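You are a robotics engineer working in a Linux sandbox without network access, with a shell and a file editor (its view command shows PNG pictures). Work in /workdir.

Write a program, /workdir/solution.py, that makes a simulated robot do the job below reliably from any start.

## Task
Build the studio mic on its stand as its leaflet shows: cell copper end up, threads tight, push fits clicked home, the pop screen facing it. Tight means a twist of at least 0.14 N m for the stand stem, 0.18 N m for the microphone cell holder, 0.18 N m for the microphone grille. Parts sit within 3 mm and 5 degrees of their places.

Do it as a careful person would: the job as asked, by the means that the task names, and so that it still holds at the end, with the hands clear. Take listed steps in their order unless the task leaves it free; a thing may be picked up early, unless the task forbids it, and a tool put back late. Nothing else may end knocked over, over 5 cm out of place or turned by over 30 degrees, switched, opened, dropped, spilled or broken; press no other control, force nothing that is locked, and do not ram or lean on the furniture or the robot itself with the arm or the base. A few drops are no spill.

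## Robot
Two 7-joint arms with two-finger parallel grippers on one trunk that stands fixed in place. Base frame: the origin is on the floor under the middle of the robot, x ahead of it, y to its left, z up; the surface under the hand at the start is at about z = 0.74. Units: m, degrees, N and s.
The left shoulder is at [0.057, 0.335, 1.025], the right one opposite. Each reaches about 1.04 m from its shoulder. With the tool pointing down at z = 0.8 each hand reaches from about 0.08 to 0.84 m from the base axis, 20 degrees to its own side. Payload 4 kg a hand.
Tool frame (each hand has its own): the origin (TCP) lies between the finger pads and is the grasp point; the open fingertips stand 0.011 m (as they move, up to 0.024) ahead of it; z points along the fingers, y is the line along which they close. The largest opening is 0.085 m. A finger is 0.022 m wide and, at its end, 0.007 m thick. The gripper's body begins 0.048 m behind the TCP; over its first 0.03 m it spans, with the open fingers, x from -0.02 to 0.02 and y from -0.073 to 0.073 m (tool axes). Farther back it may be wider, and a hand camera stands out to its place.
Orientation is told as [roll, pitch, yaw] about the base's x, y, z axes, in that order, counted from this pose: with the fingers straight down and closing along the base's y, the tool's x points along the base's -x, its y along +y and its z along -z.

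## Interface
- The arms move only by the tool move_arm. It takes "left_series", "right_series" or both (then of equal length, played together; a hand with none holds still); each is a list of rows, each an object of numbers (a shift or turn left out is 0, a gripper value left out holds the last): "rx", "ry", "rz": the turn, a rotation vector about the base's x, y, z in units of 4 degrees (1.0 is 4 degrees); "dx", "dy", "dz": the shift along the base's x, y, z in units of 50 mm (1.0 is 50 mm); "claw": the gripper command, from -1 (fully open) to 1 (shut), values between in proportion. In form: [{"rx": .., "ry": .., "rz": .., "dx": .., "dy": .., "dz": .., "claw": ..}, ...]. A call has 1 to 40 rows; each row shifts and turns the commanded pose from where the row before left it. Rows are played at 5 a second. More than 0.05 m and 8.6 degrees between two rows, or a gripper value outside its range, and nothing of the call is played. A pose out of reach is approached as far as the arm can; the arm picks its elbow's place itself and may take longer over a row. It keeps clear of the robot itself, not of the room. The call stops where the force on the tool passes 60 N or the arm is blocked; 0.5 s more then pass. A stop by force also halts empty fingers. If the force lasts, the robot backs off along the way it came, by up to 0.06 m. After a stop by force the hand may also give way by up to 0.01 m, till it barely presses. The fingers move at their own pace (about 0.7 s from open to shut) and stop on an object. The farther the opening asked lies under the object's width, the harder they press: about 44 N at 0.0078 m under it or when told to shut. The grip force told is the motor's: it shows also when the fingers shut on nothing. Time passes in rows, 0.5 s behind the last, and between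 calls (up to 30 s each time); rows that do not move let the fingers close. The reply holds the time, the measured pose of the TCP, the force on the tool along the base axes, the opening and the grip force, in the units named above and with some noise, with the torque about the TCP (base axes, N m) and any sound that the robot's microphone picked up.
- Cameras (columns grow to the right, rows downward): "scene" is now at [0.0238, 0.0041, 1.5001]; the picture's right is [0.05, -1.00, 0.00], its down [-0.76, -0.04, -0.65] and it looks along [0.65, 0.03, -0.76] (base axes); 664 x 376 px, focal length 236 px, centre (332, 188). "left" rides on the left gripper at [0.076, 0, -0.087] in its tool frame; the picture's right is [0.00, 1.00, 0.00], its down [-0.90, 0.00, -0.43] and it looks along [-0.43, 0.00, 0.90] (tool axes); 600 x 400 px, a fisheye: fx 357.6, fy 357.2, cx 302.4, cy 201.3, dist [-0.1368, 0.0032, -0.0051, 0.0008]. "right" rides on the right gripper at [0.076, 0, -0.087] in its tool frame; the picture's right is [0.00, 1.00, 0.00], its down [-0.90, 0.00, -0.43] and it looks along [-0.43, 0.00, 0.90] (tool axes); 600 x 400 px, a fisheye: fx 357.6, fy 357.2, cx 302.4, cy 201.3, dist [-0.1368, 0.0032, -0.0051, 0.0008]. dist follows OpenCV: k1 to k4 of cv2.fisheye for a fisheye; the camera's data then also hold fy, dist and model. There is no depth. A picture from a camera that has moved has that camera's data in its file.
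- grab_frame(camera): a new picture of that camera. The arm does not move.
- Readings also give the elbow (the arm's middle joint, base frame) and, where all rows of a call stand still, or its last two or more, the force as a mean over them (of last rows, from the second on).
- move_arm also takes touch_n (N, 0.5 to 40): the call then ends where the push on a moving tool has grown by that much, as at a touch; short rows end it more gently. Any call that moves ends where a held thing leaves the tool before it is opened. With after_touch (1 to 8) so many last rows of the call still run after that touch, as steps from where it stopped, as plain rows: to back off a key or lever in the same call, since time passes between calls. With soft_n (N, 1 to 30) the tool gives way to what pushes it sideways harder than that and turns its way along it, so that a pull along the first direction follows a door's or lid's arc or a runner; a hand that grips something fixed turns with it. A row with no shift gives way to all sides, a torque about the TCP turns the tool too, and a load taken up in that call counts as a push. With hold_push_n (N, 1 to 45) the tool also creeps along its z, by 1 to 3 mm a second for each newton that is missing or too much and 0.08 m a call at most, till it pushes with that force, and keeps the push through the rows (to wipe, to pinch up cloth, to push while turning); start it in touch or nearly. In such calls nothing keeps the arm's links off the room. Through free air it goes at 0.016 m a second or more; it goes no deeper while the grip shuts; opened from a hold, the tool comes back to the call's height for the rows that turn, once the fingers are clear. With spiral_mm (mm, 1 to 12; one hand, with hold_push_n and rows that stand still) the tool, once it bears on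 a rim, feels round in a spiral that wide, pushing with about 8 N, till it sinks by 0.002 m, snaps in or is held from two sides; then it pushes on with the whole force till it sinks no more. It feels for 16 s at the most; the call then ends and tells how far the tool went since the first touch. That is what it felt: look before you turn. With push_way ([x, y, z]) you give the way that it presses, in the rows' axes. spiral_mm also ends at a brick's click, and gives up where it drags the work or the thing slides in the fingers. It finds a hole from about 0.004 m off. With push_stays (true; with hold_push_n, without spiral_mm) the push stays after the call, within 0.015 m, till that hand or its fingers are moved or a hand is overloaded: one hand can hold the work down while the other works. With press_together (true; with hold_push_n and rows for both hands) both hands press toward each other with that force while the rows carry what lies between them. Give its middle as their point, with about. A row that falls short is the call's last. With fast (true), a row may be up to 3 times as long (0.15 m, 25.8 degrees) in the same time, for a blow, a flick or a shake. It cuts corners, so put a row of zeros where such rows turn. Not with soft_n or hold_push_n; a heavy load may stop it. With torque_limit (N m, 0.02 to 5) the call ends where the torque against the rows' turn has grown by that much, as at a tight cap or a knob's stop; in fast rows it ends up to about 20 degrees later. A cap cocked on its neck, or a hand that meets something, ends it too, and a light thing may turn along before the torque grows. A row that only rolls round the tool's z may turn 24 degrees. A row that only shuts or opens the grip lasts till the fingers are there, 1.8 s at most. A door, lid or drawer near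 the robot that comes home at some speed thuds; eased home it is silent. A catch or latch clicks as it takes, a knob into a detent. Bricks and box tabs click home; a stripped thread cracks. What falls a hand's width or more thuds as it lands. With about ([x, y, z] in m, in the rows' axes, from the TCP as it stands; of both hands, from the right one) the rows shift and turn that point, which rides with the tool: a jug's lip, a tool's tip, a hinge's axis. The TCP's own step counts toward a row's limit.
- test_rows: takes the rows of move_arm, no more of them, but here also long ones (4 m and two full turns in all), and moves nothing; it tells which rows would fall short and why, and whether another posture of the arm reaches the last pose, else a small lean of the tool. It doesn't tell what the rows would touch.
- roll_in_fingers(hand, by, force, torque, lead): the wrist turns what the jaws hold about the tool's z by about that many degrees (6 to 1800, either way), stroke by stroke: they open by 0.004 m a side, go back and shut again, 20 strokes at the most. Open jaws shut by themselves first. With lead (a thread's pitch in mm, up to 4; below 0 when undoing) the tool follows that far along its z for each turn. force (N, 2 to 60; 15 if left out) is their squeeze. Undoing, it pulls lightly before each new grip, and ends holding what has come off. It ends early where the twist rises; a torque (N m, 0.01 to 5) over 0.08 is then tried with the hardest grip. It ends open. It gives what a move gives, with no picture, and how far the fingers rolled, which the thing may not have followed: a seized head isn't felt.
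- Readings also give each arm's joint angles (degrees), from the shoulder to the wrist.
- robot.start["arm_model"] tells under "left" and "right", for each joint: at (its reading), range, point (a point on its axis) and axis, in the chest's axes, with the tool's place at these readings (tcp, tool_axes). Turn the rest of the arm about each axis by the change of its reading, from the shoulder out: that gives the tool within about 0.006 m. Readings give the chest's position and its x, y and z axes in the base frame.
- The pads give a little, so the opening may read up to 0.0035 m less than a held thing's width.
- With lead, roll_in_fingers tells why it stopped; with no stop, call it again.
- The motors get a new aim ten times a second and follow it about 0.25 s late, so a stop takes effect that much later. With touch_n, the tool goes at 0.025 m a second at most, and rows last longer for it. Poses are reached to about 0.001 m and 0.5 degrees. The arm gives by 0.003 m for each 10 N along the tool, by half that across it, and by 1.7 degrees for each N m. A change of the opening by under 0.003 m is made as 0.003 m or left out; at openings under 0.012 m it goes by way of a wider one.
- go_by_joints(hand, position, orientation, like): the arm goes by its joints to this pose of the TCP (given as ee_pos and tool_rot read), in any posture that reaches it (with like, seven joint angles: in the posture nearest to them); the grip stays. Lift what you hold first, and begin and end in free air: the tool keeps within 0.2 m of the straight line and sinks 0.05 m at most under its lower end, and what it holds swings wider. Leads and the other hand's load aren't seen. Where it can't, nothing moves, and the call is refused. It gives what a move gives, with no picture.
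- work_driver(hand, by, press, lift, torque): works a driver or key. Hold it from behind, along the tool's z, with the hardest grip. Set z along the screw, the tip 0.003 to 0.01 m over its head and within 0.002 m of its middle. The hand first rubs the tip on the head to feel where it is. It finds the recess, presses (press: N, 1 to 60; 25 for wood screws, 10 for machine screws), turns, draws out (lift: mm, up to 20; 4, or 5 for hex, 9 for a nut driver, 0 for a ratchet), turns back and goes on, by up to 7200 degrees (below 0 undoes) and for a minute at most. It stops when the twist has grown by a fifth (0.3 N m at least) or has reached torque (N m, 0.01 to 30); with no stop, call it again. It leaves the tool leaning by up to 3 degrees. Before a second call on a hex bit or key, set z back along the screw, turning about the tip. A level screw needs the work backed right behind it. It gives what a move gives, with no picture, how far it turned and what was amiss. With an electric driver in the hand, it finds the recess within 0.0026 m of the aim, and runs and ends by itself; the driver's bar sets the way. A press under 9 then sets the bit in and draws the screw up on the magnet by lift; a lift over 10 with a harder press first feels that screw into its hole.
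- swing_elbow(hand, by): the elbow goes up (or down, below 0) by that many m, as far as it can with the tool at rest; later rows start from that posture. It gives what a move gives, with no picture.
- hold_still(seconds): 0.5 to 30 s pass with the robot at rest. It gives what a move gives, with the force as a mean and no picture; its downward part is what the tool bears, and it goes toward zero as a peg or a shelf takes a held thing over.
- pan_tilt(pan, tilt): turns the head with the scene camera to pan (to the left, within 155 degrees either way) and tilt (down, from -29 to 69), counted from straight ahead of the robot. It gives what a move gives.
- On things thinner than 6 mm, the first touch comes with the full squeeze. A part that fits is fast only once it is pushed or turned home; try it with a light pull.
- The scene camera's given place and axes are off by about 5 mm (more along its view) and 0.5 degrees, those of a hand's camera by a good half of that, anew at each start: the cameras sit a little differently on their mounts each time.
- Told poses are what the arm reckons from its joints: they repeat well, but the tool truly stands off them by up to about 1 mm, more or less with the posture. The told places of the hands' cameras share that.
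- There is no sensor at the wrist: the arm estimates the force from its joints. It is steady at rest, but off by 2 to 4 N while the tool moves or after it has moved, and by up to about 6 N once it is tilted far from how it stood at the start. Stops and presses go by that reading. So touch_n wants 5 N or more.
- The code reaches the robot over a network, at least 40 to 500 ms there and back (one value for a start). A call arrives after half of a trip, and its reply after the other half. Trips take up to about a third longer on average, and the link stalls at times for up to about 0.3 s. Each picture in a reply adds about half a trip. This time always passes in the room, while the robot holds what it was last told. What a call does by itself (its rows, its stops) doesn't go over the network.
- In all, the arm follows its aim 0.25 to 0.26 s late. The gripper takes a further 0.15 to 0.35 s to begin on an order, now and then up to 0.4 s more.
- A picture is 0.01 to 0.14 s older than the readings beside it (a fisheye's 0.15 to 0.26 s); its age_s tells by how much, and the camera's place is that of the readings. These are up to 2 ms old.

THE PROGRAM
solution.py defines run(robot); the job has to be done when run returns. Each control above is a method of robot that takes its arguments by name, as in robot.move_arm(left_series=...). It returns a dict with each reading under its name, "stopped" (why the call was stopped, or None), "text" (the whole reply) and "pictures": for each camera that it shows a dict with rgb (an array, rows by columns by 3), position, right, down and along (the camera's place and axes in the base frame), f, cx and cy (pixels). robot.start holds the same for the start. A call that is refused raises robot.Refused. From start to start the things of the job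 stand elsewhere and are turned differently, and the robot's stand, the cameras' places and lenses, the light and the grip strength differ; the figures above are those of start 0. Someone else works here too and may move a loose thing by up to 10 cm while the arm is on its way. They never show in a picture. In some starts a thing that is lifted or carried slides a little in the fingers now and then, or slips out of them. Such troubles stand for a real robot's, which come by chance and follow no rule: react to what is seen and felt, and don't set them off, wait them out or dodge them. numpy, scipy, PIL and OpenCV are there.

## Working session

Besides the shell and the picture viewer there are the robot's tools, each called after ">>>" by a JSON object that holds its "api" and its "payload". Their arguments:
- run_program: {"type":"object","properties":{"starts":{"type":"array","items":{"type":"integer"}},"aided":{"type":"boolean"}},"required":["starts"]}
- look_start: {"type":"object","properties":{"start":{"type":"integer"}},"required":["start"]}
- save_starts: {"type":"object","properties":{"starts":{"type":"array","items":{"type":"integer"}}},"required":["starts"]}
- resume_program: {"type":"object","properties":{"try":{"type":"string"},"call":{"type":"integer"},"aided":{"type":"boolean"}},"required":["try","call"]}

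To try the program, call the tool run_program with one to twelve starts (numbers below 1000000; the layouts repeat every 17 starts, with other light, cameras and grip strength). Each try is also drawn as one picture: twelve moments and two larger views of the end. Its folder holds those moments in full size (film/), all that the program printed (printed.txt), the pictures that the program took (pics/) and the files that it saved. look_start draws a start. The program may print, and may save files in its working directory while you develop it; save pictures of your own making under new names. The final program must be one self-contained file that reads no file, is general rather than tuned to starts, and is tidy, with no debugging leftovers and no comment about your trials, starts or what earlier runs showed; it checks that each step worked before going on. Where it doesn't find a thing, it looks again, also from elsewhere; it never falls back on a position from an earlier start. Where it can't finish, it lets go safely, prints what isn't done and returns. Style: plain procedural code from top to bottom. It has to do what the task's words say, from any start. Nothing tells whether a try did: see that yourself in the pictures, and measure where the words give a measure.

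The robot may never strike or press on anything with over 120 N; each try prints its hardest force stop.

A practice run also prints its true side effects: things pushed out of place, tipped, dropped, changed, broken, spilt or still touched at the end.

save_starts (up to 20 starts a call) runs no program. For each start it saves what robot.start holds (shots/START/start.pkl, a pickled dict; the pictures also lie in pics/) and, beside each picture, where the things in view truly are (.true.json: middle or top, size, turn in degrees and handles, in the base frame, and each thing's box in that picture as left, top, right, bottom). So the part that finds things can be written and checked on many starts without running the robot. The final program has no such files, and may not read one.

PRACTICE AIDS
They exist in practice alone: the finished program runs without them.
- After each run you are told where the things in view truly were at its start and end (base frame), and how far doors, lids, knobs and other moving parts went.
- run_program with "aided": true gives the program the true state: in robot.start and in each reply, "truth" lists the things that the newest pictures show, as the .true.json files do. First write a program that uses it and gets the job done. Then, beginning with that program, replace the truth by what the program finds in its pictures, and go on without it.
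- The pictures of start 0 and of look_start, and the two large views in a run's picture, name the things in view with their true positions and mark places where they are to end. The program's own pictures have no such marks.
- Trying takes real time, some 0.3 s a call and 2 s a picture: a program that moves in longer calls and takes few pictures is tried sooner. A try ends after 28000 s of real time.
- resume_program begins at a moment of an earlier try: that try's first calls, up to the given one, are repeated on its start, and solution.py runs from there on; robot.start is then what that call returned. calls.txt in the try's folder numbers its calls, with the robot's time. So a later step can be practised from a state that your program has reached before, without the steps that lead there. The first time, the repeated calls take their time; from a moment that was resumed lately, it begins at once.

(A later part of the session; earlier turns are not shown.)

```bash
cd /workdir && cat src/a_*.py src/b_*.py src/c_*.py
```

```text
"""Builds the studio microphone on its stand, part by part in the order of its leaflet.

Every part is a stack of rings round one axis. The hand cameras find these shapes on the table, a
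hand stands the part up and takes it from above, lines it up with the stand in one picture and
sets it on by touch. Lengths are in metres and angles in degrees, but in the tables, which are in mm.
"""
import itertools
import re

import cv2
import numpy as np
from scipy.spatial.transform import Rotation

MM = 1e-3
UP = np.array([0.0, 0.0, 1.0])
FLAT = np.array([1.0, 1.0, 0.0])
TABLE = 0.74

SIDE = {'left': 1, 'right': -1}
SHOULDER = {hand: np.array([0.06, 0.33 * side, 1.025]) for hand, side in SIDE.items()}
UPPER_ARM, FOREARM, WRIST = 0.4208, 0.3143, 0.3096

NOW = {}      # the robot and its newest readings
THINGS = {}   # name: where its foot is, the way its axis points, and its rings
MOUNT = {}    # camera: how far it sits off its given place (mm) and axes (degrees)

# Rings from the foot up: from, to, radius, bore (below 0: open at the bottom only), colour.
RINGS = {
    'base': ((0, 15, 62, 0, 'dark'), (15, 18, 58, 0, 'dark'), (18, 28, 3.7, 0, 'metal')),
    'pin': ((0, 13, 2.6, 0, 'metal'),),
    'stem': ((0, 22, 13, -4, 'dark'), (22, 48, 3.7, 0, 'metal')),
    'spacer': ((0, 8, 15, 4.5, 'gold'),),
    'damper': ((0, 8, 19, 4.5, 'orange'),),
    'holder': ((0, 18, 21, -3.5, 'metal'), (18, 24, 18.3, 0, 'metal'), (24, 60, 10.3, 7.5, 'dark')),
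    'cell': ((0, 33, 7, 0, 'dark'), (33, 48, 7, 0, 'copper'), (48, 49, 6.5, 0, 'metal')),
    'sleeve': ((0, 66, 21, 18.6, 'blue'),),
    'preamp': ((0, 5.5, 18, 0, 'metal'), (5.5, 11.5, 21, 0, 'metal'), (11.5, 29, 16.4, 0, 'metal'),
               (29, 30.5, 14, 0, 'green'), (30.5, 37, 2.6, 0, 'gold')),
    'capsule': ((0, 9, 12.2, -2.8, 'metal'), (9, 22, 12.4, 0, 'gold')),
    'ring': ((0, 8, 21.5, 17, 'red'),),
    'liner': ((0, 29, 16, -13, 'yellow'),),
    'grille': ((0, 9, 21, -16.5, 'metal'), (9, 47, 21, 0, 'metal')),
    'screen': ((0, 20, 9, 0, 'dark'), (20, 130, 2.5, 0, 'metal')),
    'disc': ((-2.8, 2.8, 37.5, 0, 'dark'),),
}

BEVEL = 0.2

# The colour that gives a thing away, and the slopes of its axis at which it can rest.
LOOKS = {
    'base': ('dark', (90,)), 'damper': ('orange', (90, 0)), 'ring': ('red', (90, 0)),
    'preamp': ('green', (90, 28, -14, -62)), 'sleeve': ('blue', (90, 0)), 'liner': ('yellow', (90, 0, -90)),
    'disc': ('dark', (0,)), 'holder': ('dark', (90, 0, -90)), 'stem': ('dark', (90, 0)), 'spacer': ('gold', (90,)),
    'capsule': ('gold', (90, 0, -90)), 'grille': ('metal', (90, 0, -90)), 'cell': ('dark', (90, 0, -90)),
}

# Logarithms of red over green and of blue over green, with the table's colour taken for white.
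HUES = {'gold': (0.14, -0.7), 'yellow': (0.01, -0.38), 'orange': (0.57, -0.58), 'copper': (0.32, -0.33),
        'red': (0.62, 0.03), 'blue': (-0.43, 0.65), 'green': (-0.66, -0.22)}
CUES = [*range(8), 'dark', 'metal', 'table', *HUES]
SURE = 0.55                                # likeness from which a thing counts as seen
STANDING = (5, 5, 0.01, 0.01, 0.01, 10)    # play of a thing on the table, in mm and degrees

# In the leaflet's order. seat: its foot above the table when home; hold: the fingertips above
# its foot; proud: how far above the seat it may stop when set on; feel: the opening at which
# the fingertips bear on its top; twist: N m for a thread.
PARTS = {
    'stem': dict(seat=18, hold=4, proud=7, feel=0, twist=0.25),
    'spacer': dict(seat=40, hold=2, proud=4, feel=16),
    'damper': dict(seat=48, hold=2, proud=4, feel=16),
    'holder': dict(seat=56, hold=3, proud=7, feel=13, twist=0.3),
    'cell': dict(seat=81, hold=38, proud=10, feel=0),
    'sleeve': dict(seat=74, hold=40, proud=3.7, feel=32, clicks=True),
    'preamp': dict(seat=134.5, hold=13, proud=3.5, feel=16, clicks=True),
    'capsule': dict(seat=165, hold=8, proud=3.5, feel=0, clicks=True),
    'ring': dict(seat=146, hold=1.5, proud=19, feel=37),
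    'liner': dict(seat=164, hold=16, proud=4, feel=0),
    'grille': dict(seat=154, hold=12, proud=5.5, feel=13, twist=0.28),
    'screen': dict(seat=18, hold=159.5, proud=9, clicks=True),
}
TRIES = 10
PIN_CIRCLE = 46 * MM
DISC_HEIGHT = 169 * MM

WORK_AREA = ((0.26, 0.92), (-0.42, 0.46))
MAP_CORNER, MAP_CELL, MAP_SHAPE = np.array([0.26, -0.62]), 2.5 * MM, (300, 500)
MARGINS = (15 * MM, 7.5 * MM, 2.5 * MM)
PARK = {'left': np.array([0.33, 0.31, 1.08, 0, 0, -40]), 'right': np.array([0.33, -0.44, 1.08, 0, 0, 20])}
VIEWPOINTS = ((0.46, 0.06, 0, -90), (0.64, 0.14, 0, -100), (0.7, 0.28, 15, -10), (0.62, 0.14, 0, 70), (0.47, 0.27, 0, 110))
QUARTER_TURNS = np.outer([90, -90, 60, -60], [0, 0, 0, 0, 0, 1])
BUILT = []    # the parts that are home
ROOM = {}     # heights and bulky things, on the map's cells
HELD = {}     # the hand, the name, and the thing in the tool frame


# ---------------------------------------------------------------- geometry

def length(vector):
    return np.linalg.norm(vector, axis=-1)


def unit(vector):
    return vector / np.maximum(length(vector), 1e-12)[..., None]


def wrap(angle):
    return (angle + 180) % 360 - 180


def bearing(vector):
    return np.degrees(np.arctan2(vector[..., 1], vector[..., 0]))


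def towards(angle):
    """The level unit vector with this bearing."""
    angle = np.radians(angle)
    return np.stack([np.cos(angle), np.sin(angle), 0 * angle], axis=-1)


def turned(rotation_vector):
    return Rotation.from_rotvec(rotation_vector, degrees=True).as_matrix()


def angle_between(a, b):
    return np.degrees(np.arccos(np.clip(a @ b, -1, 1)))


def tool_axes(pose):
    """A pose is x, y, z, the lean about x and y, and the bearing of the hand's camera side."""
    return turned(pose[..., 3:] * FLAT) @ turned(pose[..., 3:] * UP) * [1, -1, -1]


def make_pose(position, axes):
    lean = unit(np.cross(-UP, axes[:, 2])) * angle_between(-UP, axes[:, 2])
    return np.r_[position, lean[:2], bearing(turned(-lean) @ axes[:, 0])]


def unwound(hand, pose, roll=None):
    """The same pose, its bearing counted in the turn in which the wrist reaches it, or has this roll."""
    near = bearing(pose[:3] - SHOULDER[hand]) - (arm_posture(hand, pose[None])[2][2, 0] if roll is None else roll)
    return np.r_[pose[:5], near + wrap(pose[5] - near)]


def shifted(pose, shift):
    return pose + np.r_[shift, 0, 0, 0]


def arm_posture(hand, poses):
    """Wrist, elbow and the three wrist angles at these poses, with the elbow as high as it goes."""
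    axes = tool_axes(poses)
    wrist = poses[:, :3] - axes[:, :, 2] * WRIST - SHOULDER[hand]
    span, along = length(wrist)[:, None], unit(wrist)
    above = unit(UP - along * along[:, 2:])
    ahead = (UPPER_ARM ** 2 - FOREARM ** 2 + span ** 2) / (2 * span)
    elbow = along * ahead + above * np.sqrt(np.maximum(UPPER_ARM ** 2 - ahead ** 2, 0))
    forearm, hinge = unit(wrist - elbow), np.cross(above, along)
    local = np.stack([np.cross(hinge, forearm), hinge, forearm], axis=1) @ axes
    angles = np.degrees([np.arctan2(local[:, 1, 2], local[:, 0, 2]),
                         np.arccos(np.clip(local[:, 2, 2], -1, 1)),
                         np.arctan2(-local[:, 2, 1], local[:, 2, 0])])
    return wrist + SHOULDER[hand], elbow + SHOULDER[hand], angles


def fingertip(opening):
    """How far the fingertips stand ahead of the TCP."""
    return (23.5 - 12.5 * (max(opening - 0.02, 0) / 0.065) ** 2.2) * MM


def hand_boxes(opening):
    """Boxes in the tool frame, as ranges of x, y and z, that enclose the hand."""
    gap, end = opening / 2 / MM, fingertip(opening) / MM
    wide = 61 + 0.3 * gap
    boxes = [((-half, half), (side * gap, side * (gap + thick)), (end - back - 19, end - back))
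             for half, thick, back in ((11, 8, 0), (11, 15, 19), (18, 32, 38)) for side in (1, -1)]
    boxes += [((-20, 20), (side * 12, side * wide), (-95, end - 57)) for side in (1, -1)]
    boxes += [((-20, 20), (-12, 12), (-78, -48)), ((-54, 38), (-38, 38), (-125, -78)),
              ((62, 100), (-15, 15), (-112, -80)), ((38, 80), (-46, 46), (-168, -132)),
              ((-42, 42), (-42, 42), (-350, -125))]
    return np.array(boxes) * MM


# ---------------------------------------------------------------- moving the hands

def call(control, **arguments):
    """Runs one of the robot's controls and keeps its readings."""
    try:
        NOW.update(getattr(NOW['robot'], control)(**arguments))
    except NOW['robot'].Refused as refusal:
        raise RuntimeError(f'{control} was refused: {refusal}') from None
    for sound in re.findall(r'\b(?:snap|pop)\b', ' '.join(re.findall('heard:.*', NOW['text']))):
        NOW['loose'] = sound == 'pop'
    if 'left the tool' in NOW['text']:
        HELD.clear()
        raise RuntimeError('it slipped out of the fingers')


def pose_now(hand):
    axes = Rotation.from_euler('xyz', NOW[hand + '_tool_rot'], degrees=True).as_matrix() * [-1, 1, -1]
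    return unwound(hand, make_pose(NOW[hand + '_ee_pos'], axes), SIDE[hand] * NOW[hand + '_joint angles'][6])


def opening_now(hand):
    return NOW[hand + '_gripper_width']


def play(hand, poses, **options):
    """Plays the steps between these poses; tells whether the call was stopped."""
    axes = tool_axes(poses)
    turns = Rotation.from_matrix(axes[1:] @ axes[:-1].transpose(0, 2, 1)).as_rotvec(degrees=True)
    steps = np.c_[np.diff(poses[:, :3], axis=0) / 0.05, turns / 4]
    rows = [dict(zip(('dx', 'dy', 'dz', 'rx', 'ry', 'rz'), step)) for step in steps.tolist()]
    call('move_arm', **{hand + '_series': rows}, **options)
    return bool(NOW['stopped'])


def set_opening(hand, opening):
    call('move_arm', **{hand + '_series': [{'claw': float(np.clip(1 - opening / 0.0425, -1, 1))}]})


def keep_elbow_up(hand):
    """The elbow strays sideways while the wrist turns, and would meet what stands beside the table."""
    stray = np.array(NOW[hand + '_elbow']) - arm_posture(hand, pose_now(hand)[None])[1][0]
    if length(stray) > 0.06 or stray[1] > 0.008 and NOW[hand + '_elbow'][1] > ROOM['wall'] - 0.15:
        call('swing_elbow', hand=hand, by=0.1)


def move(hand, goal):
    """Goes straight to a pose through free air, in pieces short enough to watch the elbow."""
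    change = goal - pose_now(hand)
    pieces = max(length(change[:3]) / 0.5, length(change[3:5]) / 14, abs(change[5]) / 48, 0.1)
    if arm_posture(hand, np.linspace(goal - change, goal, 8))[1][:, 1].max() > ROOM['wall'] - 0.115:
        pieces *= 2.5
    for left in range(int(np.ceil(pieces)), 0, -1):
        start = pose_now(hand)
        change = (goal - start) / left
        rows = max(length(change[:3]) / 0.035, (length(change[3:5]) + abs(change[5])) / 8.2, 1)
        if play(hand, np.linspace(start, start + change, int(np.ceil(rows)) + 1)):
            raise RuntimeError(f'the {hand} arm was stopped: {NOW["stopped"]}')
        keep_elbow_up(hand)
    miss = goal - pose_now(hand)
    if length(miss[:3]) > 6 * MM or length(miss[3:]) > 3:
        raise RuntimeError(f'the {hand} hand fell short of its aim')
```

```bash
cd /workdir && cat src/f_*.py src/g_*.py
```

```text
# ---------------------------------------------------------------- planning

def other_hand(hand):
    return 'left' if hand == 'right' else 'right'


def load_of(hand):
    return HELD['thing'] if HELD.get('hand') == hand else None


def hand_body(opening, held=None):
    """Points that fill the hand and what it holds, and boxes round them, in the tool frame."""
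    spacings = [7] * 4 + [12] * 5 + [20, 14, 20, 28]
    blocks = [box_points(box, spacing * MM) for box, spacing in zip(hand_boxes(opening), spacings)]
    blocks += [solid_points(held, 7)] if held else []
    return np.vstack(blocks), np.array([(block.min(0), block.max(0)) for block in blocks])


def strain(hand, poses):
    """How near the arm is to its limits at these poses: 0 is at ease, and 1 is out of reach."""
    wrist, elbow, (twist, bend, roll) = arm_posture(hand, poses)
    span, parked = length(wrist - SHOULDER[hand]), PARK[other_hand(hand)][:2]
    return np.max([ramp(span, 0.68, 0.729), ramp(span, 0.36, 0.29), ramp(bend, 45, 22), ramp(bend, 105, 114),
                   ramp(abs(twist), 110, 160), ramp(abs(roll), 110, 165), ramp(wrist[:, 0], 0.27, 0.19),
                   ramp(length(wrist[:, :2] - parked), 0.3, 0.22), ramp(length(poses[:, :2] - parked), 0.26, 0.2),
                   ramp(ROOM['wall'] - elbow[:, 1], 0.13, 0.08), ramp(ROOM['wall'] - wrist[:, 1], 0.11, 0.065)], axis=0)


def along(way):
    """Closely spaced poses on the straight lines between these."""
    return np.vstack([np.linspace(a, b, 2 + int(length(b[:3] - a[:3]) / 0.012 + length(b[3:] - a[3:]) / 6))
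                      for a, b in zip(way, way[1:])])


def is_clear(poses, body, room, allowance=0.0):
    axes, (points, boxes), margin = tool_axes(poses), body, room['margin'] - allowance
    points = poses[:, None, :3] + points @ axes.transpose(0, 2, 1)
    if (points[..., 2] < room['heights'][map_index(points)] - allowance).any():
        return False
    slender = ((room['slender'] - poses[:, None, :3]) @ axes).reshape(-1, 1, 3)
    slender = slender[length(slender[:, 0, :2]) < 0.125]
    return not ((slender > boxes[:, 0] - margin) & (slender < boxes[:, 1] + margin)).all(2).any()


def detours(start, goal):
    """Ways from one pose to another, shortest first."""
    chance = np.random.default_rng(0)
    ways = [np.array([start, goal])]
    for _ in range(300):
        way = np.array([start, start, goal, goal])
        way[1:3, :2] += chance.choice([0, 0, 0.3], (2, 1)) * [[1], [-1]] * (goal - start)[:2]
        way[1:3, :2] += chance.choice([0, 1], (2, 1)) * chance.normal([-0.03, 0], 0.08, (2, 2))
        way[1:3, 2] = np.maximum(way[1:3, 2], chance.uniform(0.85, 1.06))
        way[1:3, 3:5] *= chance.choice([0, 1], (2, 1))
        way[1:3, 5] = start[5] + np.sort(chance.choice([0, 0, 0.3, 0.7, 1, 1], 2)) * (goal - start)[5]
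        ways.append(way)
    return sorted(ways, key=lambda way: length(np.diff(way, axis=0) * [1, 1, 1, 1e-3, 1e-3, 3e-4]).sum() + 0.01 * len(way))


def find_way(hand, start, goal, body):
    ways = detours(start, goal)
    for room in obstacles():
        if is_clear(np.array([start, goal]), body, room, MM):
            for way in ways:
                poses = along(way)[2:-1]
                if not len(poses) or strain(hand, poses).max() < 1 and is_clear(poses, body, room, MM):
                    return list(way[1:])
    return []


def travel(hand, goal):
    """Takes a hand to a pose round whatever is in the way, once the other hand is parked."""
    other = other_hand(hand)
    if goal is not PARK[hand] and length((pose_now(other) - PARK[other])[:3]) > 0.02:
        travel(other, PARK[other])
    body = hand_body(opening_now(hand), load_of(hand))
    for _ in range(3):
        if not is_clear(pose_now(hand)[None], body, obstacles()[-1], MM):
            rise(hand, 0.025)
    way = find_way(hand, pose_now(hand), unwound(hand, goal), body)
    if not way:
        raise RuntimeError(f'the {hand} hand has no free way')
    NOW['haven'].pop(hand, None)
    for pose in way:
        if length((pose - pose_now(hand)) * [1, 1, 1, MM, MM, MM]) > 1.5 * MM:
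            move(hand, pose)
    NOW['haven'][hand] = way[-1]


def easiest(options, without, held=None, suits=None):
    """The best of these options for bringing a hand down to a pose, with the pose to start from; or None.

    Each option has a hand, a pose, an opening and a cost, to which strain and lack of room add.
    """
    reachable = []
    for hand in SIDE:
        own = [option for option in options if option['hand'] == hand]
        poses = np.array([option['pose'] for option in own]).reshape(-1, 6)
        for option, effort in zip(own, strain(hand, poses) if own else ()):
            if effort < 1:
                reachable.append(dict(option, cost=option['cost'] + 2 * effort ** 2 + NOW['chance'].uniform(0, NOW['whim'])))
    rooms, best, bodies = obstacles(without), None, {}
    for option in sorted(reachable, key=lambda option: option['cost']):
        hand, opening = option['hand'], option['opening']
        pose = option['pose'] = unwound(hand, option['pose'])
        if best and option['cost'] >= best['cost']:
            break
        if opening not in bodies:
            bodies[opening] = hand_body(opening, held)
        back = -tool_axes(pose)[:, 2]
        for (tight, room), way in itertools.product(enumerate(rooms), (UP, back / back[2])):
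            above = shifted(pose, way * option.get('rise', 0.08))
            cost, poses = option['cost'] + 0.7 * tight ** 2, along([pose, above])
            if ((not best or cost < best['cost']) and is_clear(poses[:1], bodies[opening], room)
                    and strain(hand, poses).max() < 1 and is_clear(poses, bodies[opening], room)
                    and find_way(hand, PARK[hand], above, bodies[opening]) and (not suits or suits(option))):
                best = dict(option, cost=cost, above=above)
    return best


def grips(name, thing, slants):
    """Options for gripping a part across its axis; slant is the axis's angle from the tool's toward the camera."""
    options = []
    axis, floor = thing['axis'], solid_points(thing, 4)[:, 2].min()
    for slant, cost in slants.items():
        cosine, sine = towards(slant)[:2]
        corner = 8 * abs(cosine) + 11 * abs(sine)
        height = (19.5 if name == 'base' else PARTS[name]['hold']) + corner
        if abs(slant) >= 40:
            height = min(height, 0.65 * thing['rings'][-1][1])
        width = 2 * MM * max(ring[2] for ring in thing['rings'] if ring[1] > height - corner)
        for roll in range(0, 360, 10):
            y = thing_axes(thing) @ towards(roll)
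            axes = np.array([cosine * np.cross(axis, y) + sine * axis, y, sine * np.cross(axis, y) - cosine * axis]).T
            if axes[2, 2] > -0.49 or abs(y[2]) > 0.55:
                continue
            position = point_on(thing, height) - axes[:, 2] * (fingertip(width) - 8 * MM)
            for spare, hand in itertools.product((18 * MM, 8 * MM), SIDE):
                lowest = position[2] - abs(axes[2]) @ [11 * MM, (width + spare) / 2 + 8 * MM, fingertip(width)]
                lift = max(0, floor + 1.4 * MM - lowest)
                if lift < 9 * MM:
                    options.append(dict(hand=hand, pose=make_pose(position + UP * lift, axes), width=width,
                                        opening=width + spare, cost=cost + 4 * abs(y[2]) + (spare < 10 * MM)))
    for option in options:
        hand, pose = option['hand'], option['pose']
        away = pose[:3] - SHOULDER[hand]
        option['cost'] += 3 * length(away) + abs(wrap(pose[5] - bearing(away))) / 300
    return options


def placed(thing, pose):
    """A thing that is given in the tool frame, in the base frame."""
    axes = tool_axes(pose)
    return dict(thing, foot=pose[:3] + axes @ thing['foot'], axis=axes @ thing['axis'])


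def in_tool(thing, pose):
    axes = tool_axes(pose)
    return dict(thing, foot=(thing['foot'] - pose[:3]) @ axes, axis=thing['axis'] @ axes)


def set_downs(hand, held, width, standing, near):
    """Options for setting a held part on a free spot that both hands reach, standing or lying."""
    slant = np.degrees(np.arctan2(held['axis'][0], -held['axis'][2]))
    lean = slant if standing else slant - 90 * np.sign(slant)
    free = (obstacles()[-1]['heights'] <= TABLE + MM) & ~ROOM['kept']
    room = cv2.distanceTransform(free.astype(np.uint8), cv2.DIST_L2, 5) * MAP_CELL
    spots = box_points([(0.3, 0.62), (-0.22, 0.16), (TABLE, TABLE)], 0.025)
    spots = spots[(room[map_index(spots)] > 0.04) & np.all([length(spots - at) < 0.72 for at in SHOULDER.values()], 0)]
    body, part, options = hand_body(width, held)[0], solid_points(held, 7), []
    for heading in range(0, 360, 15):
        pose = np.r_[0, 0, 0, towards(heading - 90)[:2] * lean, heading]
        axes = tool_axes(pose)
        lowest = max((body @ axes[2]).min(), (part @ axes[2]).min() - 1.5 * MM)
        offset = -middle(placed(held, pose)) * FLAT + UP * (0.1 * MM - lowest)
        for spot in spots:
            cost = 4 * length(spot - near) + 2.5 * ramp(room[map_index(spot)], 0.075, 0.04) + 2 * ramp(spot[1], 0.06, 0.16)
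            options.append(dict(hand=hand, pose=shifted(pose, spot + offset), opening=width + 22 * MM,
                                cost=cost + abs(wrap(heading - pose_now(hand)[5])) / 200))
    return options


# ---------------------------------------------------------------- looking and feeling

def look(hand, held=None):
    call('hold_still', seconds=0.5)
    call('grab_frame', camera=hand)
    return make_view(hand, NOW['pictures'][hand], held)


def tour():
    """Views of the whole table, from other places each time."""
    views = []
    for hand, (x, y, lean, heading) in itertools.product(('right', 'left'), VIEWPOINTS):
        pose = np.array([x, y * SIDE[hand], 1.03, 0, -lean, heading * SIDE[hand]])
        travel(hand, shifted(pose, NOW['chance'].uniform(-0.03, 0, 3) * FLAT * min(NOW['whim'], 1)))
        views.append(look(hand, load_of(hand)))
    return views


def survey(views=()):
    """Finds the base and all loose parts. The first survey also maps the room and calibrates the cameras."""
    first, views = not THINGS, [*views, *tour()]
    for name in LOOKS:
        if name in BUILT or name == HELD.get('name') or name in THINGS and confirm(name, views):
            continue
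        last = THINGS.pop(name, None)
        if not find(name, views):
            if name == 'base':
                THINGS.update({name: last} if last else {})
                raise RuntimeError('the base is not to be seen')
            continue
        if first and name in ('base', 'liner', 'grille'):
            fit([THINGS[key] for key in THINGS if key != 'disc'], views, STANDING, (10, 6, 4, 3, 2, 1.5), calibrate=True)
        if first and name == 'base':
            map_room(views)
        if first and name != 'disc':
            unmap(THINGS[name])
    NOW['pin'] = find_pin(views)
    if 'disc' in THINGS:
        fit([THINGS['disc']], views, (5, 5, 3, 0.5, 0.5, 10))
        THINGS['screen'] = make_thing('screen', THINGS['disc']['foot'] - UP * DISC_HEIGHT)
        board = (length((map_cells() - THINGS['screen']['foot']) * FLAT) < 0.11) & ~ROOM['bulky']
        ROOM['heights'][board] = np.minimum(ROOM['heights'][board], 25 * MM)


def confirm(name, views, others=()):
    """Tells whether a thing is still about where it was noted, and notes its place more closely."""
    views = best_views(views, middle(THINGS[name]), 5) or views
    thing = scan(THINGS[name], views, 7 * FLAT)
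    fit([thing], views, STANDING, others=others)
    there = likeness(thing, views)[0] > (SURE if len(views) > 1 else 0.7 * SURE)
    if there:
        THINGS[name] = thing
    return there


def check_table(view):
    """Makes sure that no thing has left bare table where it was noted."""
    for name in THINGS.keys() - {'screen'}:
        points, _, areas = skin(THINGS[name], view)
        if np.average(cue_share([view], points, 'table'), weights=areas) > 0.6 and not confirm(name, [view]):
            raise RuntimeError(f'the {name} is no longer where it was')


def nudge(hand, shift):
    """Shifts a hand; short sideways steps are asked for less, since the arm overdoes them."""
    sideways = shift * FLAT
    move(hand, shifted(pose_now(hand), shift - unit(sideways) * min(0.4 * length(sideways), 0.6 * MM)))


def steer(hand, goal):
    """Works a hand right onto a pose nearby."""
    move(hand, goal)
    for _ in range(4):
        miss = (goal - pose_now(hand))[:3]
        if length(miss[:2]) < 0.3 * MM:
            break
        nudge(hand, miss)


def creep(hand, goal, force=10, step=5 * MM):
    """Goes slowly toward a pose; tells whether the hand met something on the way."""
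    start = pose_now(hand)
    rows = int(np.clip(np.ceil(length((goal - start)[:3]) / step), 1, 40))
    return play(hand, np.linspace(start, goal, rows + 1), touch_n=force)


def touch(hand, depth, force=5):
    """Lowers a hand by that much at most; tells whether it came to bear on something."""
    return creep(hand, shifted(pose_now(hand), -UP * depth), force, 2 * MM if force == 5 else 1.25 * MM)


def ease_off(hand):
    """Takes the push off what a hand bears on."""
    rise(hand, NOW[hand + '_wrist_force'][2] * 0.3 * MM)


def rise(hand, height):
    play(hand, np.linspace(pose_now(hand), shifted(pose_now(hand), UP * height), 2 + int(abs(height) / 0.025)))


# ---------------------------------------------------------------- taking parts and putting them down

def held_now():
    return placed(HELD['thing'], pose_now(HELD['hand']))


def close_on(hand, name, width):
    set_opening(hand, width - 1.2 * MM if name == 'liner' else 0)
    if not -4.5 * MM < opening_now(hand) - width < 2.5 * MM:
        set_opening(hand, max(width, opening_now(hand)) + 10 * MM)
        raise RuntimeError(f'the fingers did not get hold of the {name}')


def let_go(spare=14 * MM):
    hand, width = HELD['hand'], HELD['width']
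    HELD.clear()
    set_opening(hand, width + spare)


def take(name, grip, centre=False):
    """Checks a part's place from close by and grips it. A first grip at right angles centres it."""
    hand, seen = grip['hand'], 'disc' if name == 'screen' else name
    set_opening(hand, grip['opening'])
    travel(hand, grip['above'])
    view, before = look(hand), THINGS[seen]
    if not confirm(seen, [view]):
        raise RuntimeError(f'the {name} is not where it was')
    check_table(view)
    after = THINGS[seen]
    turn = turned(np.degrees(np.cross(before['axis'], after['axis'])) * UP)
    pose = unwound(hand, make_pose(after['foot'] + turn @ (grip['pose'][:3] - before['foot']), turn @ tool_axes(grip['pose'])))
    pose[2] = grip['pose'][2]
    back, poses = grip['above'] - grip['pose'], [pose]
    if centre:
        body, room = hand_body(grip['opening']), obstacles([name])[1]
        sweeps = [along([pose + back, pose + back + quarter, pose + quarter, pose]) for quarter in QUARTER_TURNS]
        poses = [pose + quarter for quarter, sweep in zip(QUARTER_TURNS, sweeps)
                 if strain(hand, sweep).max() < 1 and is_clear(sweep, body, room)][:1] + poses
    move(hand, poses[0] + back)
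    if creep(hand, shifted(poses[0], UP * MM)):
        raise RuntimeError(f'the hand met something on its way to the {name}')
    for pose in poses:
        if pose is not poses[0]:
            set_opening(hand, grip['opening'])
        steer(hand, pose)
        close_on(hand, name, grip['width'])
    held = in_tool(THINGS.pop(name), pose_now(hand))
    held['foot'] *= [len(poses) == 1, 0, 1]
    HELD.update(hand=hand, name=name, width=grip['width'], thing=held, back=back[:3])


def lift_out():
    move(HELD['hand'], shifted(pose_now(HELD['hand']), HELD['back']))


def check_hold(view):
    """Measures how the part sits in the fingers; tells whether that is still as it was gripped."""
    pose, before = pose_now(HELD['hand']), HELD['thing']
    axes = tool_axes(pose)
    views = [dict(view, position=(view['position'] - pose[:3]) @ axes, axes=axes.T @ view['axes'])]
    firm, slid = dict(before), scan(before, views, np.array([9, 0, 9]))
    fit([firm], views, (0.7, 0.4, 0.01, 0.02, 0.02, 0.02), (4, 3, 2))
    fit([slid], views, (2, 0.4, 2, 0.1, 4, 0.1), (6, 4, 3, 2))
    scores = [likeness(thing, views)[0] for thing in (firm, slid)]
    if max(scores) < 0.2:
        raise RuntimeError(f'the {HELD["name"]} is not to be seen in the fingers')
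    stayed = scores[0] > 0.75 * scores[1] and -3.2 * MM < (firm['foot'] - before['foot'])[0] < 2 * MM
    HELD['thing'] = firm if stayed else slid
    return stayed


def put_down(standing=True, near=None):
    """Sets the held part on a free spot; gives the height of its foot, as the hand reckons it."""
    hand, name = HELD['hand'], HELD['name']
    near = middle(held_now()) if near is None else near
    for _ in range(3):
        spot = easiest(set_downs(hand, HELD['thing'], HELD['width'], standing, near), (), HELD['thing'])
        if not spot:
            raise RuntimeError(f'there is no room to put the {name} down')
        travel(hand, spot['above'])
        view = look(hand)
        if check_hold(view):
            break
    check_table(view)
    if not creep(hand, spot['pose'] + (spot['above'] - spot['pose']) / 8):
        touch(hand, 16 * MM)
    thing = held_now()
    axis = UP if standing else unit(thing['axis'] * FLAT)
    THINGS[name] = dict(thing, foot=thing['foot'] * FLAT + resting(name, UP * TABLE, 90 * standing, 0)['foot'] * UP, axis=axis)
    let_go(spot['opening'] - HELD['width'])
    move(hand, spot['above'])
    return thing['foot'][2]


def shift_part(name):
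    """Moves a part to a free spot: onto its foot if a hand can do that, or else so that one can next time."""
    thing = THINGS[name]
    upright = {slant: abs(slant) / 30 for slant in (0, 15, -15, 30, -30, 42, -42, 55, -55)}
    lying = {slant: abs(abs(slant) - 90) / 30 for slant in (90, -90, 70, -70, 110, -110, 55, -55, 125, -125)}
    for standing, slants in ((True, upright if thing['axis'][2] > 0.9 else {55: 0, 45: 1, 35: 2, -55: 2}), (False, lying)):
        def has_spot(grip):
            held = in_tool(thing, grip['pose'])
            return easiest(set_downs(grip['hand'], held, grip['width'], standing, thing['foot']), (), held)

        grip = easiest(grips(name, thing, slants), [name], suits=has_spot)
        if grip:
            take(name, grip)
            lift_out()
            put_down(standing)
            return
    raise RuntimeError(f'no hand gets at the {name}')


def grip_from_above(name):
    """Stands a part where a hand gets at it from straight above, and gives that grip."""
    for _ in range(4):
        thing = THINGS[name]
        on_stand = length((thing['foot'] - THINGS['base']['foot'])[:2]) < 5 * MM
        grip = thing['axis'][2] > 0.99 and easiest(grips(name, dict(thing, axis=UP), {0: 0}), [name] + ['base'] * int(on_stand))
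        if grip:
            return grip
        shift_part(name)
    raise RuntimeError(f'the {name} could not be stood up')


def fetch(name):
    take(name, grip_from_above(name), centre=True)
    lift_out()
```

```bash
cd /workdir && cat src/h_*.py dev/hooks.py dev/log.py
```

```text
# ---------------------------------------------------------------- setting parts on the stand

def top_of(thing, beyond=0.0):
    """The height of a standing thing's top, leaving out what is within so many mm of its axis."""
    return point_on(thing, max(ring[1] for ring in thing['rings'] if ring[2] > beyond))[2]


def go_over(point, hands, opening, held=None):
    """Takes one of these hands to a point, fingers down and with room to roll; gives that hand."""
    options = [dict(hand=hand, pose=np.r_[point, 0, 0, bearing(point - SHOULDER[hand]) + roll], opening=opening, rise=MM,
                    cost=abs(roll) / 60 + 5 * length(pose_now(hand)[:3] - point))
               for hand in hands for roll in range(-150, 151, 15)]
    best = easiest(options, (), held)
    if not best:
        raise RuntimeError('no hand gets over the place')
    travel(best['hand'], best['pose'])
    return best['hand']


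def line_up(name, target):
    """Fetches a part and holds it over a standing thing; gives the middle of that thing's top."""
    for tries_left in (3, 2, 1, 0):
        fetch(name)
        hand, held = HELD['hand'], HELD['thing']
        go_over(THINGS[target]['foot'] * FLAT + UP * (top_of(THINGS[target]) + 38 * MM + held['foot'][2]),
                [hand], opening_now(hand), held)
        view = look(hand)
        if check_hold(view) or not tries_left:
            if not confirm(target, [view], [held_now()]):
                raise RuntimeError(f'the {target} is not where it was')
            check_table(view)
            whole = THINGS[target]
            crown = dict(whole, rings=[ring for ring in whole['rings'] if point_on(whole, ring[1] + 62)[2] > top_of(whole)])
            fit([crown], [view], (1, 1, 0.1, 0.02, 0.02, 1), (3, 2, 1.5), others=[held_now()])
            return crown['foot'] * FLAT + UP * top_of(crown)
        put_down()


def feel_in(top, deep_enough, lowest, spread=0.7 * MM):
    """Lowers the held part from over a point, trying places round it till its foot gets deep enough."""
    hand = HELD['hand']
    places = [towards(angle) * ring * spread for ring, count in enumerate((1, 6, 9)) for angle in range(0, 360, 360 // count)]
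    for gap in (16 * MM, 9 * MM):
        nudge(hand, top + UP * gap - held_now()['foot'])
    for place in places:
        for gap in (5 * MM, 2.5 * MM):
            nudge(hand, top + place + UP * gap - held_now()['foot'])
        for force in (5, 7):
            touch(hand, held_now()['foot'][2] - lowest, force)
            if held_now()['foot'][2] < deep_enough:
                return
        top = top * FLAT + held_now()['foot'] * UP
        rise(hand, 8 * MM)
    raise RuntimeError(f'the {HELD["name"]} does not go on')


def set_on(name):
    part, top = PARTS[name], line_up(name, 'base')
    seat = point_on(THINGS['base'], part['seat'])[2]
    NOW['loose'] |= 'clicks' in part
    feel_in(top, seat + part['proud'] * MM, seat + (2 if name == 'liner' else -4) * MM)


def is_set_on(name):
    off = THINGS[name]['foot'] - point_on(THINGS['base'], PARTS[name]['seat'])
    return length(off[:2]) < 5 * MM and off[2] < (PARTS[name]['proud'] + 0.5) * MM


def leave_on_stand():
    """Lets go of the held part where it is and takes the fingers up clear of it."""
    hand, thing = HELD['hand'], held_now()
    THINGS[HELD['name']] = dict(thing, axis=UP)
    let_go()
    rise(hand, max(top_of(thing), top_of(THINGS['base'])) + 34 * MM - pose_now(hand)[2])


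def screw_tight(name):
    """Turns a threaded part on till its twist is reached, and reached again at once."""
    if not HELD:
        take(name, grip_from_above(name))
        touch(HELD['hand'], 4 * MM)
    for _ in range(5):
        call('roll_in_fingers', hand=HELD['hand'], by=1800, force=20, torque=PARTS[name]['twist'], lead=1.25)
        if 'rose to the torque' in NOW['text'] and NOW['fingers rolled'] < 45:
            return
    leave_on_stand()
    raise RuntimeError(f'the {name} does not come tight')


def feel_top(name):
    """Sets the fingertips on a part on the stand; gives the hand and how far the part is above its seat."""
    part, base = PARTS[name], THINGS['base']
    home = make_thing(name, point_on(base, part['seat']))
    opening, tip = part['feel'] * MM, fingertip(part['feel'] * MM) + 1.8 * MM
    now = THINGS.get(name, make_thing(name, base['foot'] * FLAT + UP * top_of(base)))
    start = now['foot'] * FLAT + UP * (max(top_of(now), top_of(base)) + 34 * MM)
    hand = min(SIDE, key=lambda hand: length(pose_now(hand)[:3] - start))
    if length(pose_now(hand)[:3] - start) > 4 * MM:
        hand = go_over(start, SIDE, 0.06)
    set_opening(hand, opening)
    for _ in range(2):
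        touch(hand, pose_now(hand)[2] - tip - top_of(home, part['feel'] / 2) + 7 * MM)
    proud = pose_now(hand)[2] - tip - top_of(home, part['feel'] / 2)
    THINGS.pop(name, None)
    if proud < -4 * MM:
        raise RuntimeError(f'the {name} is neither to be seen nor on the stand')
    THINGS[name] = dict(now, foot=home['foot'] + UP * proud)
    return hand, proud


def press_home(hand):
    """Pushes harder and harder, till the loose push fit clicks."""
    for force in (18, 24, 30, 35, 40):
        if NOW['loose']:
            touch(hand, 0.05, force)
    if NOW['loose']:
        rise(hand, -4 * MM)
        touch(hand, 0.05, 40)


def try_sleeve():
    """The sleeve's ends look alike, but the preamp's catch lies less deep in the upper one."""
    for _ in range(4):
        if THINGS['sleeve'].get('right way up'):
            return
        grip_from_above('sleeve')
        if max(length((THINGS['sleeve']['foot'] - at) * FLAT) for at in SHOULDER.values()) > 0.665:
            shift_part('sleeve')
        rim = line_up('preamp', 'sleeve')
        feel_in(rim, rim[2] - 3 * MM, rim[2] - 11 * MM)
        in_sleeve = held_now()['foot'][2]
        rise(HELD['hand'], 0.04)
        depth = RINGS['sleeve'][0][1] - (in_sleeve - put_down()) / MM
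        print(f'the preamp sinks {depth:.1f} mm into the sleeve')
        if 3.4 < depth < 5.15:
            THINGS['sleeve']['right way up'] = True
        elif 5.15 <= depth < 7:
            THINGS['sleeve'].update(foot=rim, axis=-UP)
    if not THINGS['sleeve'].get('right way up'):
        raise RuntimeError("the sleeve's upper end was not found")


def build(name):
    """Puts a part on the stand, fastens it, and feels that it is home."""
    part = PARTS[name]
    if name not in THINGS:
        rise(feel_top(name)[0], 0.04)
    if not is_set_on(name):
        if name == 'sleeve':
            try_sleeve()
        set_on(name)
    if 'twist' in part:
        screw_tight(name)
    if HELD:
        leave_on_stand()
    hand, proud = feel_top(name)
    if NOW['loose'] or proud > 2.5 * MM:
        touch(hand, 0.05, 14)
        press_home(hand)
        rise(hand, 20 * MM)
        hand, proud = feel_top(name)
    rise(hand, max(top_of(THINGS[name]), top_of(THINGS['base'])) + 45 * MM - pose_now(hand)[2])
    if proud > 2.5 * MM or NOW['loose']:
        raise RuntimeError(f'the {name} is not home')
    del THINGS[name]
    rings = [(low + part['seat'], high + part['seat'], *rest) for low, high, *rest in RINGS[name]]
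    THINGS['base']['rings'] = sorted([*THINGS['base']['rings'], *rings], key=lambda ring: ring[1])


# ---------------------------------------------------------------- the base and the pop screen

def distance_to_line(points, start, end):
    way = (end - start) * FLAT
    share = np.clip(((points - start) * way).sum(-1) / (length(way) ** 2 + 1e-12), 0, 1)
    return length((points - start - way * share[..., None]) * FLAT)


def parts_in_way(start, end):
    return [name for name in PARTS if name in THINGS and name != 'screen' and length(end - start) > MM
            and distance_to_line(solid_points(THINGS[name], 12), start, end).min() < 70 * MM]


def working_place():
    """The nearest place for the base at which both hands reach the stand and have room to roll."""
    start, cells = THINGS['base']['foot'], map_cells()[::3, ::3]
    low, tall = (cells[ROOM['heights'][::3, ::3] > height] for height in (0.015, 0.08))
    pin = NOW['pin']['foot'] - start
    best, lowest_cost = start, np.inf
    for shift in [np.zeros(3), *sorted(box_points([(-0.25, 0.15), (-0.2, 0.2), (0, 0)], 0.012), key=length)]:
        spot, spare = start + shift, 0.012 * shift.any()
        reaches = [spot - SHOULDER['right'], spot - SHOULDER['left'], spot + pin - SHOULDER['left']]
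        if (length(shift) < lowest_cost and length(np.array(reaches) * FLAT).max() < 0.655 - spare and spot[0] > 0.4
                and length((spot - THINGS['disc']['foot']) * FLAT) > 0.14 + spare and length(tall - spot).min() > 0.13
                and (not spare or distance_to_line(low, start + unit(shift) * 0.01, spot).min() > 64 * MM)):
            cost = length(shift) + 0.04 * len(parts_in_way(start, spot))
            if cost < lowest_cost:
                best, lowest_cost = spot, cost
    return best


def slide_base(shift):
    """Drags the base along the table by its stud."""
    grip = easiest(grips('base', THINGS['base'], {0: 0, 12: 1, -12: 1}), ['base'],
                   suits=lambda grip: easiest([dict(grip, pose=shifted(grip['pose'], shift))], ['base']))
    if not grip:
        raise RuntimeError('no hand gets at the base')
    take('base', grip)
    hand, start = grip['hand'], pose_now(grip['hand'])
    THINGS['base'] = held_now()
    HELD.clear()
    creep(hand, shifted(start, shift), 35)
    set_opening(hand, grip['opening'] + 20 * MM)
    for thing in (THINGS['base'], NOW['pin']):
        thing['foot'] = thing['foot'] + (pose_now(hand) - start)[:3] * FLAT
    rise(hand, 0.08)
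    if not confirm('base', [look(hand)]):
        raise RuntimeError('the base did not follow the hand')


def place_base():
    """Brings the base to its working place, once the parts in its way are set aside."""
    for _ in range(3):
        start, end = THINGS['base']['foot'], working_place()
        ROOM['kept'] = distance_to_line(map_cells(), start, end) < 64 * MM
        if length(end - start) < MM:
            return
        for name in parts_in_way(start, end):
            shift_part(name)
        slide_base(end - start)


def screen_pose(foot, heading, lean):
    """The pose of a hand that pinches the disc of a pop screen with its foot there, leaning in the disc's plane."""
    return np.r_[foot + UP * (DISC_HEIGHT + 14 * MM), towards(heading - 90)[:2] * lean, heading]


def beside_pin(hand, lean):
    """The best way for this hand to hold the pop screen just outside the pin, facing the stand."""
    outward = unit((NOW['pin']['foot'] - THINGS['base']['foot']) * FLAT)
    options = [dict(hand=hand, pose=screen_pose(NOW['pin']['foot'] + UP * 25 * MM, bearing(outward) + side, lean),
                    opening=8 * MM, cost=0, rise=MM) for side in (90, -90)]
    options = [dict(option, pose=shifted(option['pose'], towards(bearing(outward) + turn) * gap), cost=abs(turn) / 60 - 50 * gap)
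               for option in options if strain(hand, option['pose'][None])[0] < 1
               for turn in (0, 40, -40, 70, -70) for gap in (0.04, 0.02, 0.003)]
    return easiest(options, ['screen', 'disc'])


def take_screen():
    """Pinches the disc; fingers that close askew turn the screen in its socket."""
    options = [dict(hand=hand, pose=screen_pose(THINGS['screen']['foot'], bearing(THINGS['disc']['axis']) + side + askew, lean),
                    width=6 * MM, opening=(26 + 0.6 * abs(askew)) * MM, cost=abs(askew) / 15 + abs(lean) / 10, rise=0.055, lean=lean)
               for hand in SIDE for side in (90, -90) for askew in (0, 20, -20, 35, -35, 45, -45) for lean in (0, 10, -10, 20, -20)]
    grip = easiest(options, ['screen', 'disc'], suits=lambda grip: beside_pin(grip['hand'], grip['lean']))
    if not grip:
        raise RuntimeError('no hand gets at the pop screen')
    take('screen', grip)
    del THINGS['disc']
    HELD.update(lean=grip['lean'], socket=pose_now(grip['hand']))
    lift_out()


def fit_screen():
    """Pushes the pop screen onto the base's pin, its disc facing the microphone."""
    if not HELD:
        take_screen()
    hand = HELD['hand']
    beside = beside_pin(hand, HELD['lean'])
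    if not beside:
        raise RuntimeError('the pin is out of reach')
    travel(hand, beside['pose'])
    view = look(hand)
    screen = scan(scan(held_now(), [view], 16 * FLAT), [view], 3 * FLAT)
    fit([screen], [view], (3, 3, 1, 1.5, 1.5, 1))
    HELD['thing'] = in_tool(screen, pose_now(hand))
    if not confirm('base', [view], [screen]):
        raise RuntimeError('the base is not where it was')
    pin = NOW['pin'] = find_pin([view])
    pose = pose_now(hand)
    pose[5] += wrap(2 * (bearing(pin['foot'] - THINGS['base']['foot']) + 90 - pose[5])) / 2
    top = point_on(pin, RINGS['pin'][0][1])
    move(hand, shifted(pose, top + UP * 16 * MM - placed(HELD['thing'], pose)['foot']))
    NOW['loose'] = True
    feel_in(top, top[2] - 7 * MM, pin['foot'][2] - 10 * MM, 1.3 * MM)
    press_home(hand)
    if NOW['loose']:
        rise(hand, 0.04)
        raise RuntimeError('the pop screen did not click')
    THINGS['screen'] = make_thing('screen', pin['foot'])
    THINGS['disc'] = make_thing('disc', pin['foot'] + UP * DISC_HEIGHT, tool_axes(pose)[:, 1])
    ease_off(hand)
    let_go(8 * MM)
    rise(hand, 0.06)


# ---------------------------------------------------------------- the job

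def begin(robot):
    """Notes the start and parks both hands; gives their first views."""
    NOW.update(robot.start, robot=robot, chance=np.random.default_rng(0), whim=0.0, loose=False, haven={})
    MOUNT.update({hand: np.zeros(6) for hand in SIDE})
    ROOM.update(heights=np.zeros(MAP_SHAPE, np.float32), bulky=np.zeros(MAP_SHAPE, bool), kept=np.zeros(MAP_SHAPE, bool), wall=0.7)
    views = [make_view(hand, robot.start['pictures'][hand]) for hand in SIDE]
    for hand in ('right', 'left'):
        pose, aside = pose_now(hand), np.array([0.4, 0.29 * SIDE[hand], 1.09])
        move(hand, np.r_[aside, 0, 0, pose[5] + bearing(aside - SHOULDER[hand]) - bearing(pose[:3] - SHOULDER[hand])])
        move(hand, PARK[hand])
    return views


def recover():
    """Backs out of a step that went wrong, and finds everything anew."""
    NOW['whim'] += 0.4
    for hand in SIDE:
        if HELD.get('hand') != hand and NOW[hand + '_grip_force'] > 1:
            set_opening(hand, opening_now(hand) + 10 * MM)
        if hand in NOW['haven']:
            move(hand, NOW['haven'].pop(hand))
    if HELD.get('name') != 'screen':
        try:
            if HELD:
                put_down(HELD['thing']['axis'][2] < -0.45)
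        finally:
            survey()


def persist(name):
    """Does one step of the leaflet, with some more tries where it goes wrong; tells whether it is done."""
    NOW['whim'] = 0.0
    for attempt in range(TRIES):
        try:
            if attempt:
                recover()
            place_base() if name == 'base' else fit_screen() if name == 'screen' else build(name)
            return True
        except RuntimeError as trouble:
            print(f'{name}: {trouble}')
        except KeyError as missing:
            print(f'{name}: the {missing} has not been found')
    return False


def run(robot):
    try:
        survey(begin(robot))
        for name in ['base', *PARTS]:
            if not persist(name):
                recover()
                break
            BUILT.extend({name} & PARTS.keys())
        for hand in SIDE:
            travel(hand, PARK[hand])
    except RuntimeError as trouble:
        print(trouble)
    print('not done:', ', '.join(name for name in PARTS if name not in BUILT) or 'nothing')

# ---- dev hooks
import pickle as _pk, traceback as _tb
_T={}
def _note(*a):
    line='# '+' '.join(str(x) for x in a); r=NOW['robot']; r._f.write(line+'\n'); r._f.flush()
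    with open('notes.txt','a') as f: f.write('%d %.0f %s\n'%(r._n,NOW['time_s'],line[2:]))
def _mm(v): return str(np.round(np.asarray(v)*1e3,1).tolist()).replace(', ',',')
def _truth():
    for x in NOW.get('truth') or []:
        n=x['name'].split()[-1]; _T['preamp' if n=='preamplifier' else n]=x
def _err(n,thing):
    _truth()
    if n not in _T: return '?'
    t=_T[n]; c=np.array(t['centre'])
    if n in('base','screen'): return _mm(thing['foot']-np.r_[c[:2],t['foot_top_z'][0]])+' tilt%.1f yaw%.0f'%(t['tilt'],t['yaw'])
    return _mm(middle(thing)-c)+' tilt%.1f'%t['tilt']
def _hook(name,after=None,before=None):
    f=globals()[name]
    def g(*a,**k):
        if before: before(*a,**k)
        r=f(*a,**k)
        if after: after(r,*a,**k)
        return r
    globals()[name]=g
def _save(tag):
    _pk.dump((THINGS,MOUNT,ROOM,HELD,BUILT,{k:v for k,v in NOW.items() if k not in('robot','pictures')}),open('state_%s_%d.pkl'%(tag,NOW['robot']._n),'wb'))
_print=print
def print(*a): _note('PRINT',*a); _print(*a); (_note(_tb.format_exc()) if 'has not been found' in str(a) else 0); _save('print')
_hook('persist',before=lambda n:(_note('STEP',n),_save(n)))
_hook('survey',lambda r,*a:_note('survey missing',[n for n in LOOKS if n not in THINGS and n not in BUILT]))
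_hook('confirm',lambda r,n,v,*a:len(v)==1 and _note(' confirm',n,bool(r),'%.2f'%likeness(THINGS[n],v)[0],_err(n,THINGS[n])))
_hook('check_hold',lambda r,v:_note(' hold',HELD['name'],bool(r),'%.2f'%likeness(held_now(),[v])[0],_mm(HELD['thing']['foot']),_err(HELD['name'],held_now())))
_hook('take',before=lambda n,g,**k:_note('take',n,g['hand'],np.round(g['pose'][3:]).tolist(),'c%.1f'%g['cost']))
_hook('put_down',lambda r,*a,**k:_note('put',a,'%.4f'%r))
_hook('line_up',lambda r,n,t:(_truth(),n in _T and t in _T and _note('lineup',n,'relerr',_mm((r-held_now()['foot'])[:2]-(np.array(_T[t]['centre'])-_T[n]['centre'])[:2]),'crown-whole',_mm((r-THINGS[t]['foot'])[:2]))))
_hook('feel_in',lambda r,top,*a:_note('in',HELD['name'],_mm(held_now()['foot']-top*FLAT-UP*TABLE)))
_hook('feel_top',lambda r,n:_note('top',n,'%.1f'%(r[1]*1e3),'LOOSE' if NOW['loose'] else ''))
TRIES=4

class Logged:
    def __init__(s,r):
        s._r=r; s.start=r.start; s.Refused=r.Refused; s._f=open('log.txt','w'); s._n=0; s._all=[]
    def __getattr__(s,name):
        def f(**kw):
            try: r=getattr(s._r,name)(**kw)
            except s._r.Refused as e:
                s._f.write('REFUSED %s %s\n'%(name,e)); s._f.flush(); raise
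            s._n+=1
            hs=[h for h in('left','right') if h+'_series' in kw or kw.get('hand')==h]
            std=('time_s','left_','right_','chest','head','left joints','right joints')
            extra=' / '.join(l.split('; the commanded')[0] for l in r['text'].splitlines() if not l.startswith(std))
            o='%d %s %s %s'%(s._n,r.get('time_s',''),name,' '.join('%s=%s'%(k,len(v) if k.endswith('series') else np.round(v,3).tolist() if not isinstance(v,(str,bool)) else v) for k,v in kw.items()))
            for h in hs:
                if h+'_ee_pos' in r: o+=' p%s r%s q%s ey%.2f F%s Mz%s w%s'%(r[h+'_ee_pos'],r[h+'_tool_rot'],np.round(r[h+'_joint angles']).astype(int).tolist(),r[h+'_elbow'][1],r[h+'_wrist_force'],r[h+'_moment'][2],r[h+'_gripper_width'])
            s._f.write(o.replace(', ',',').replace('_series','')+(' | '+extra if name!='grab_frame' else '')+'\n'); s._f.flush()
            import pickle
            with open('all.pkl','ab') as g: pickle.dump((s._n,name,kw,{k:v for k,v in r.items() if k!='pictures'},{c:{k:v for k,v in p.items() if k!='rgb'} for c,p in r['pictures'].items()}),g)
            for c,p in r['pictures'].items(): cv2.imwrite('c%04d.png'%s._n,p['rgb'][:,:,::-1],[cv2.IMWRITE_PNG_COMPRESSION,1])
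            return r
        return f
_run=run
def run(robot): _run(Logged(robot))
```

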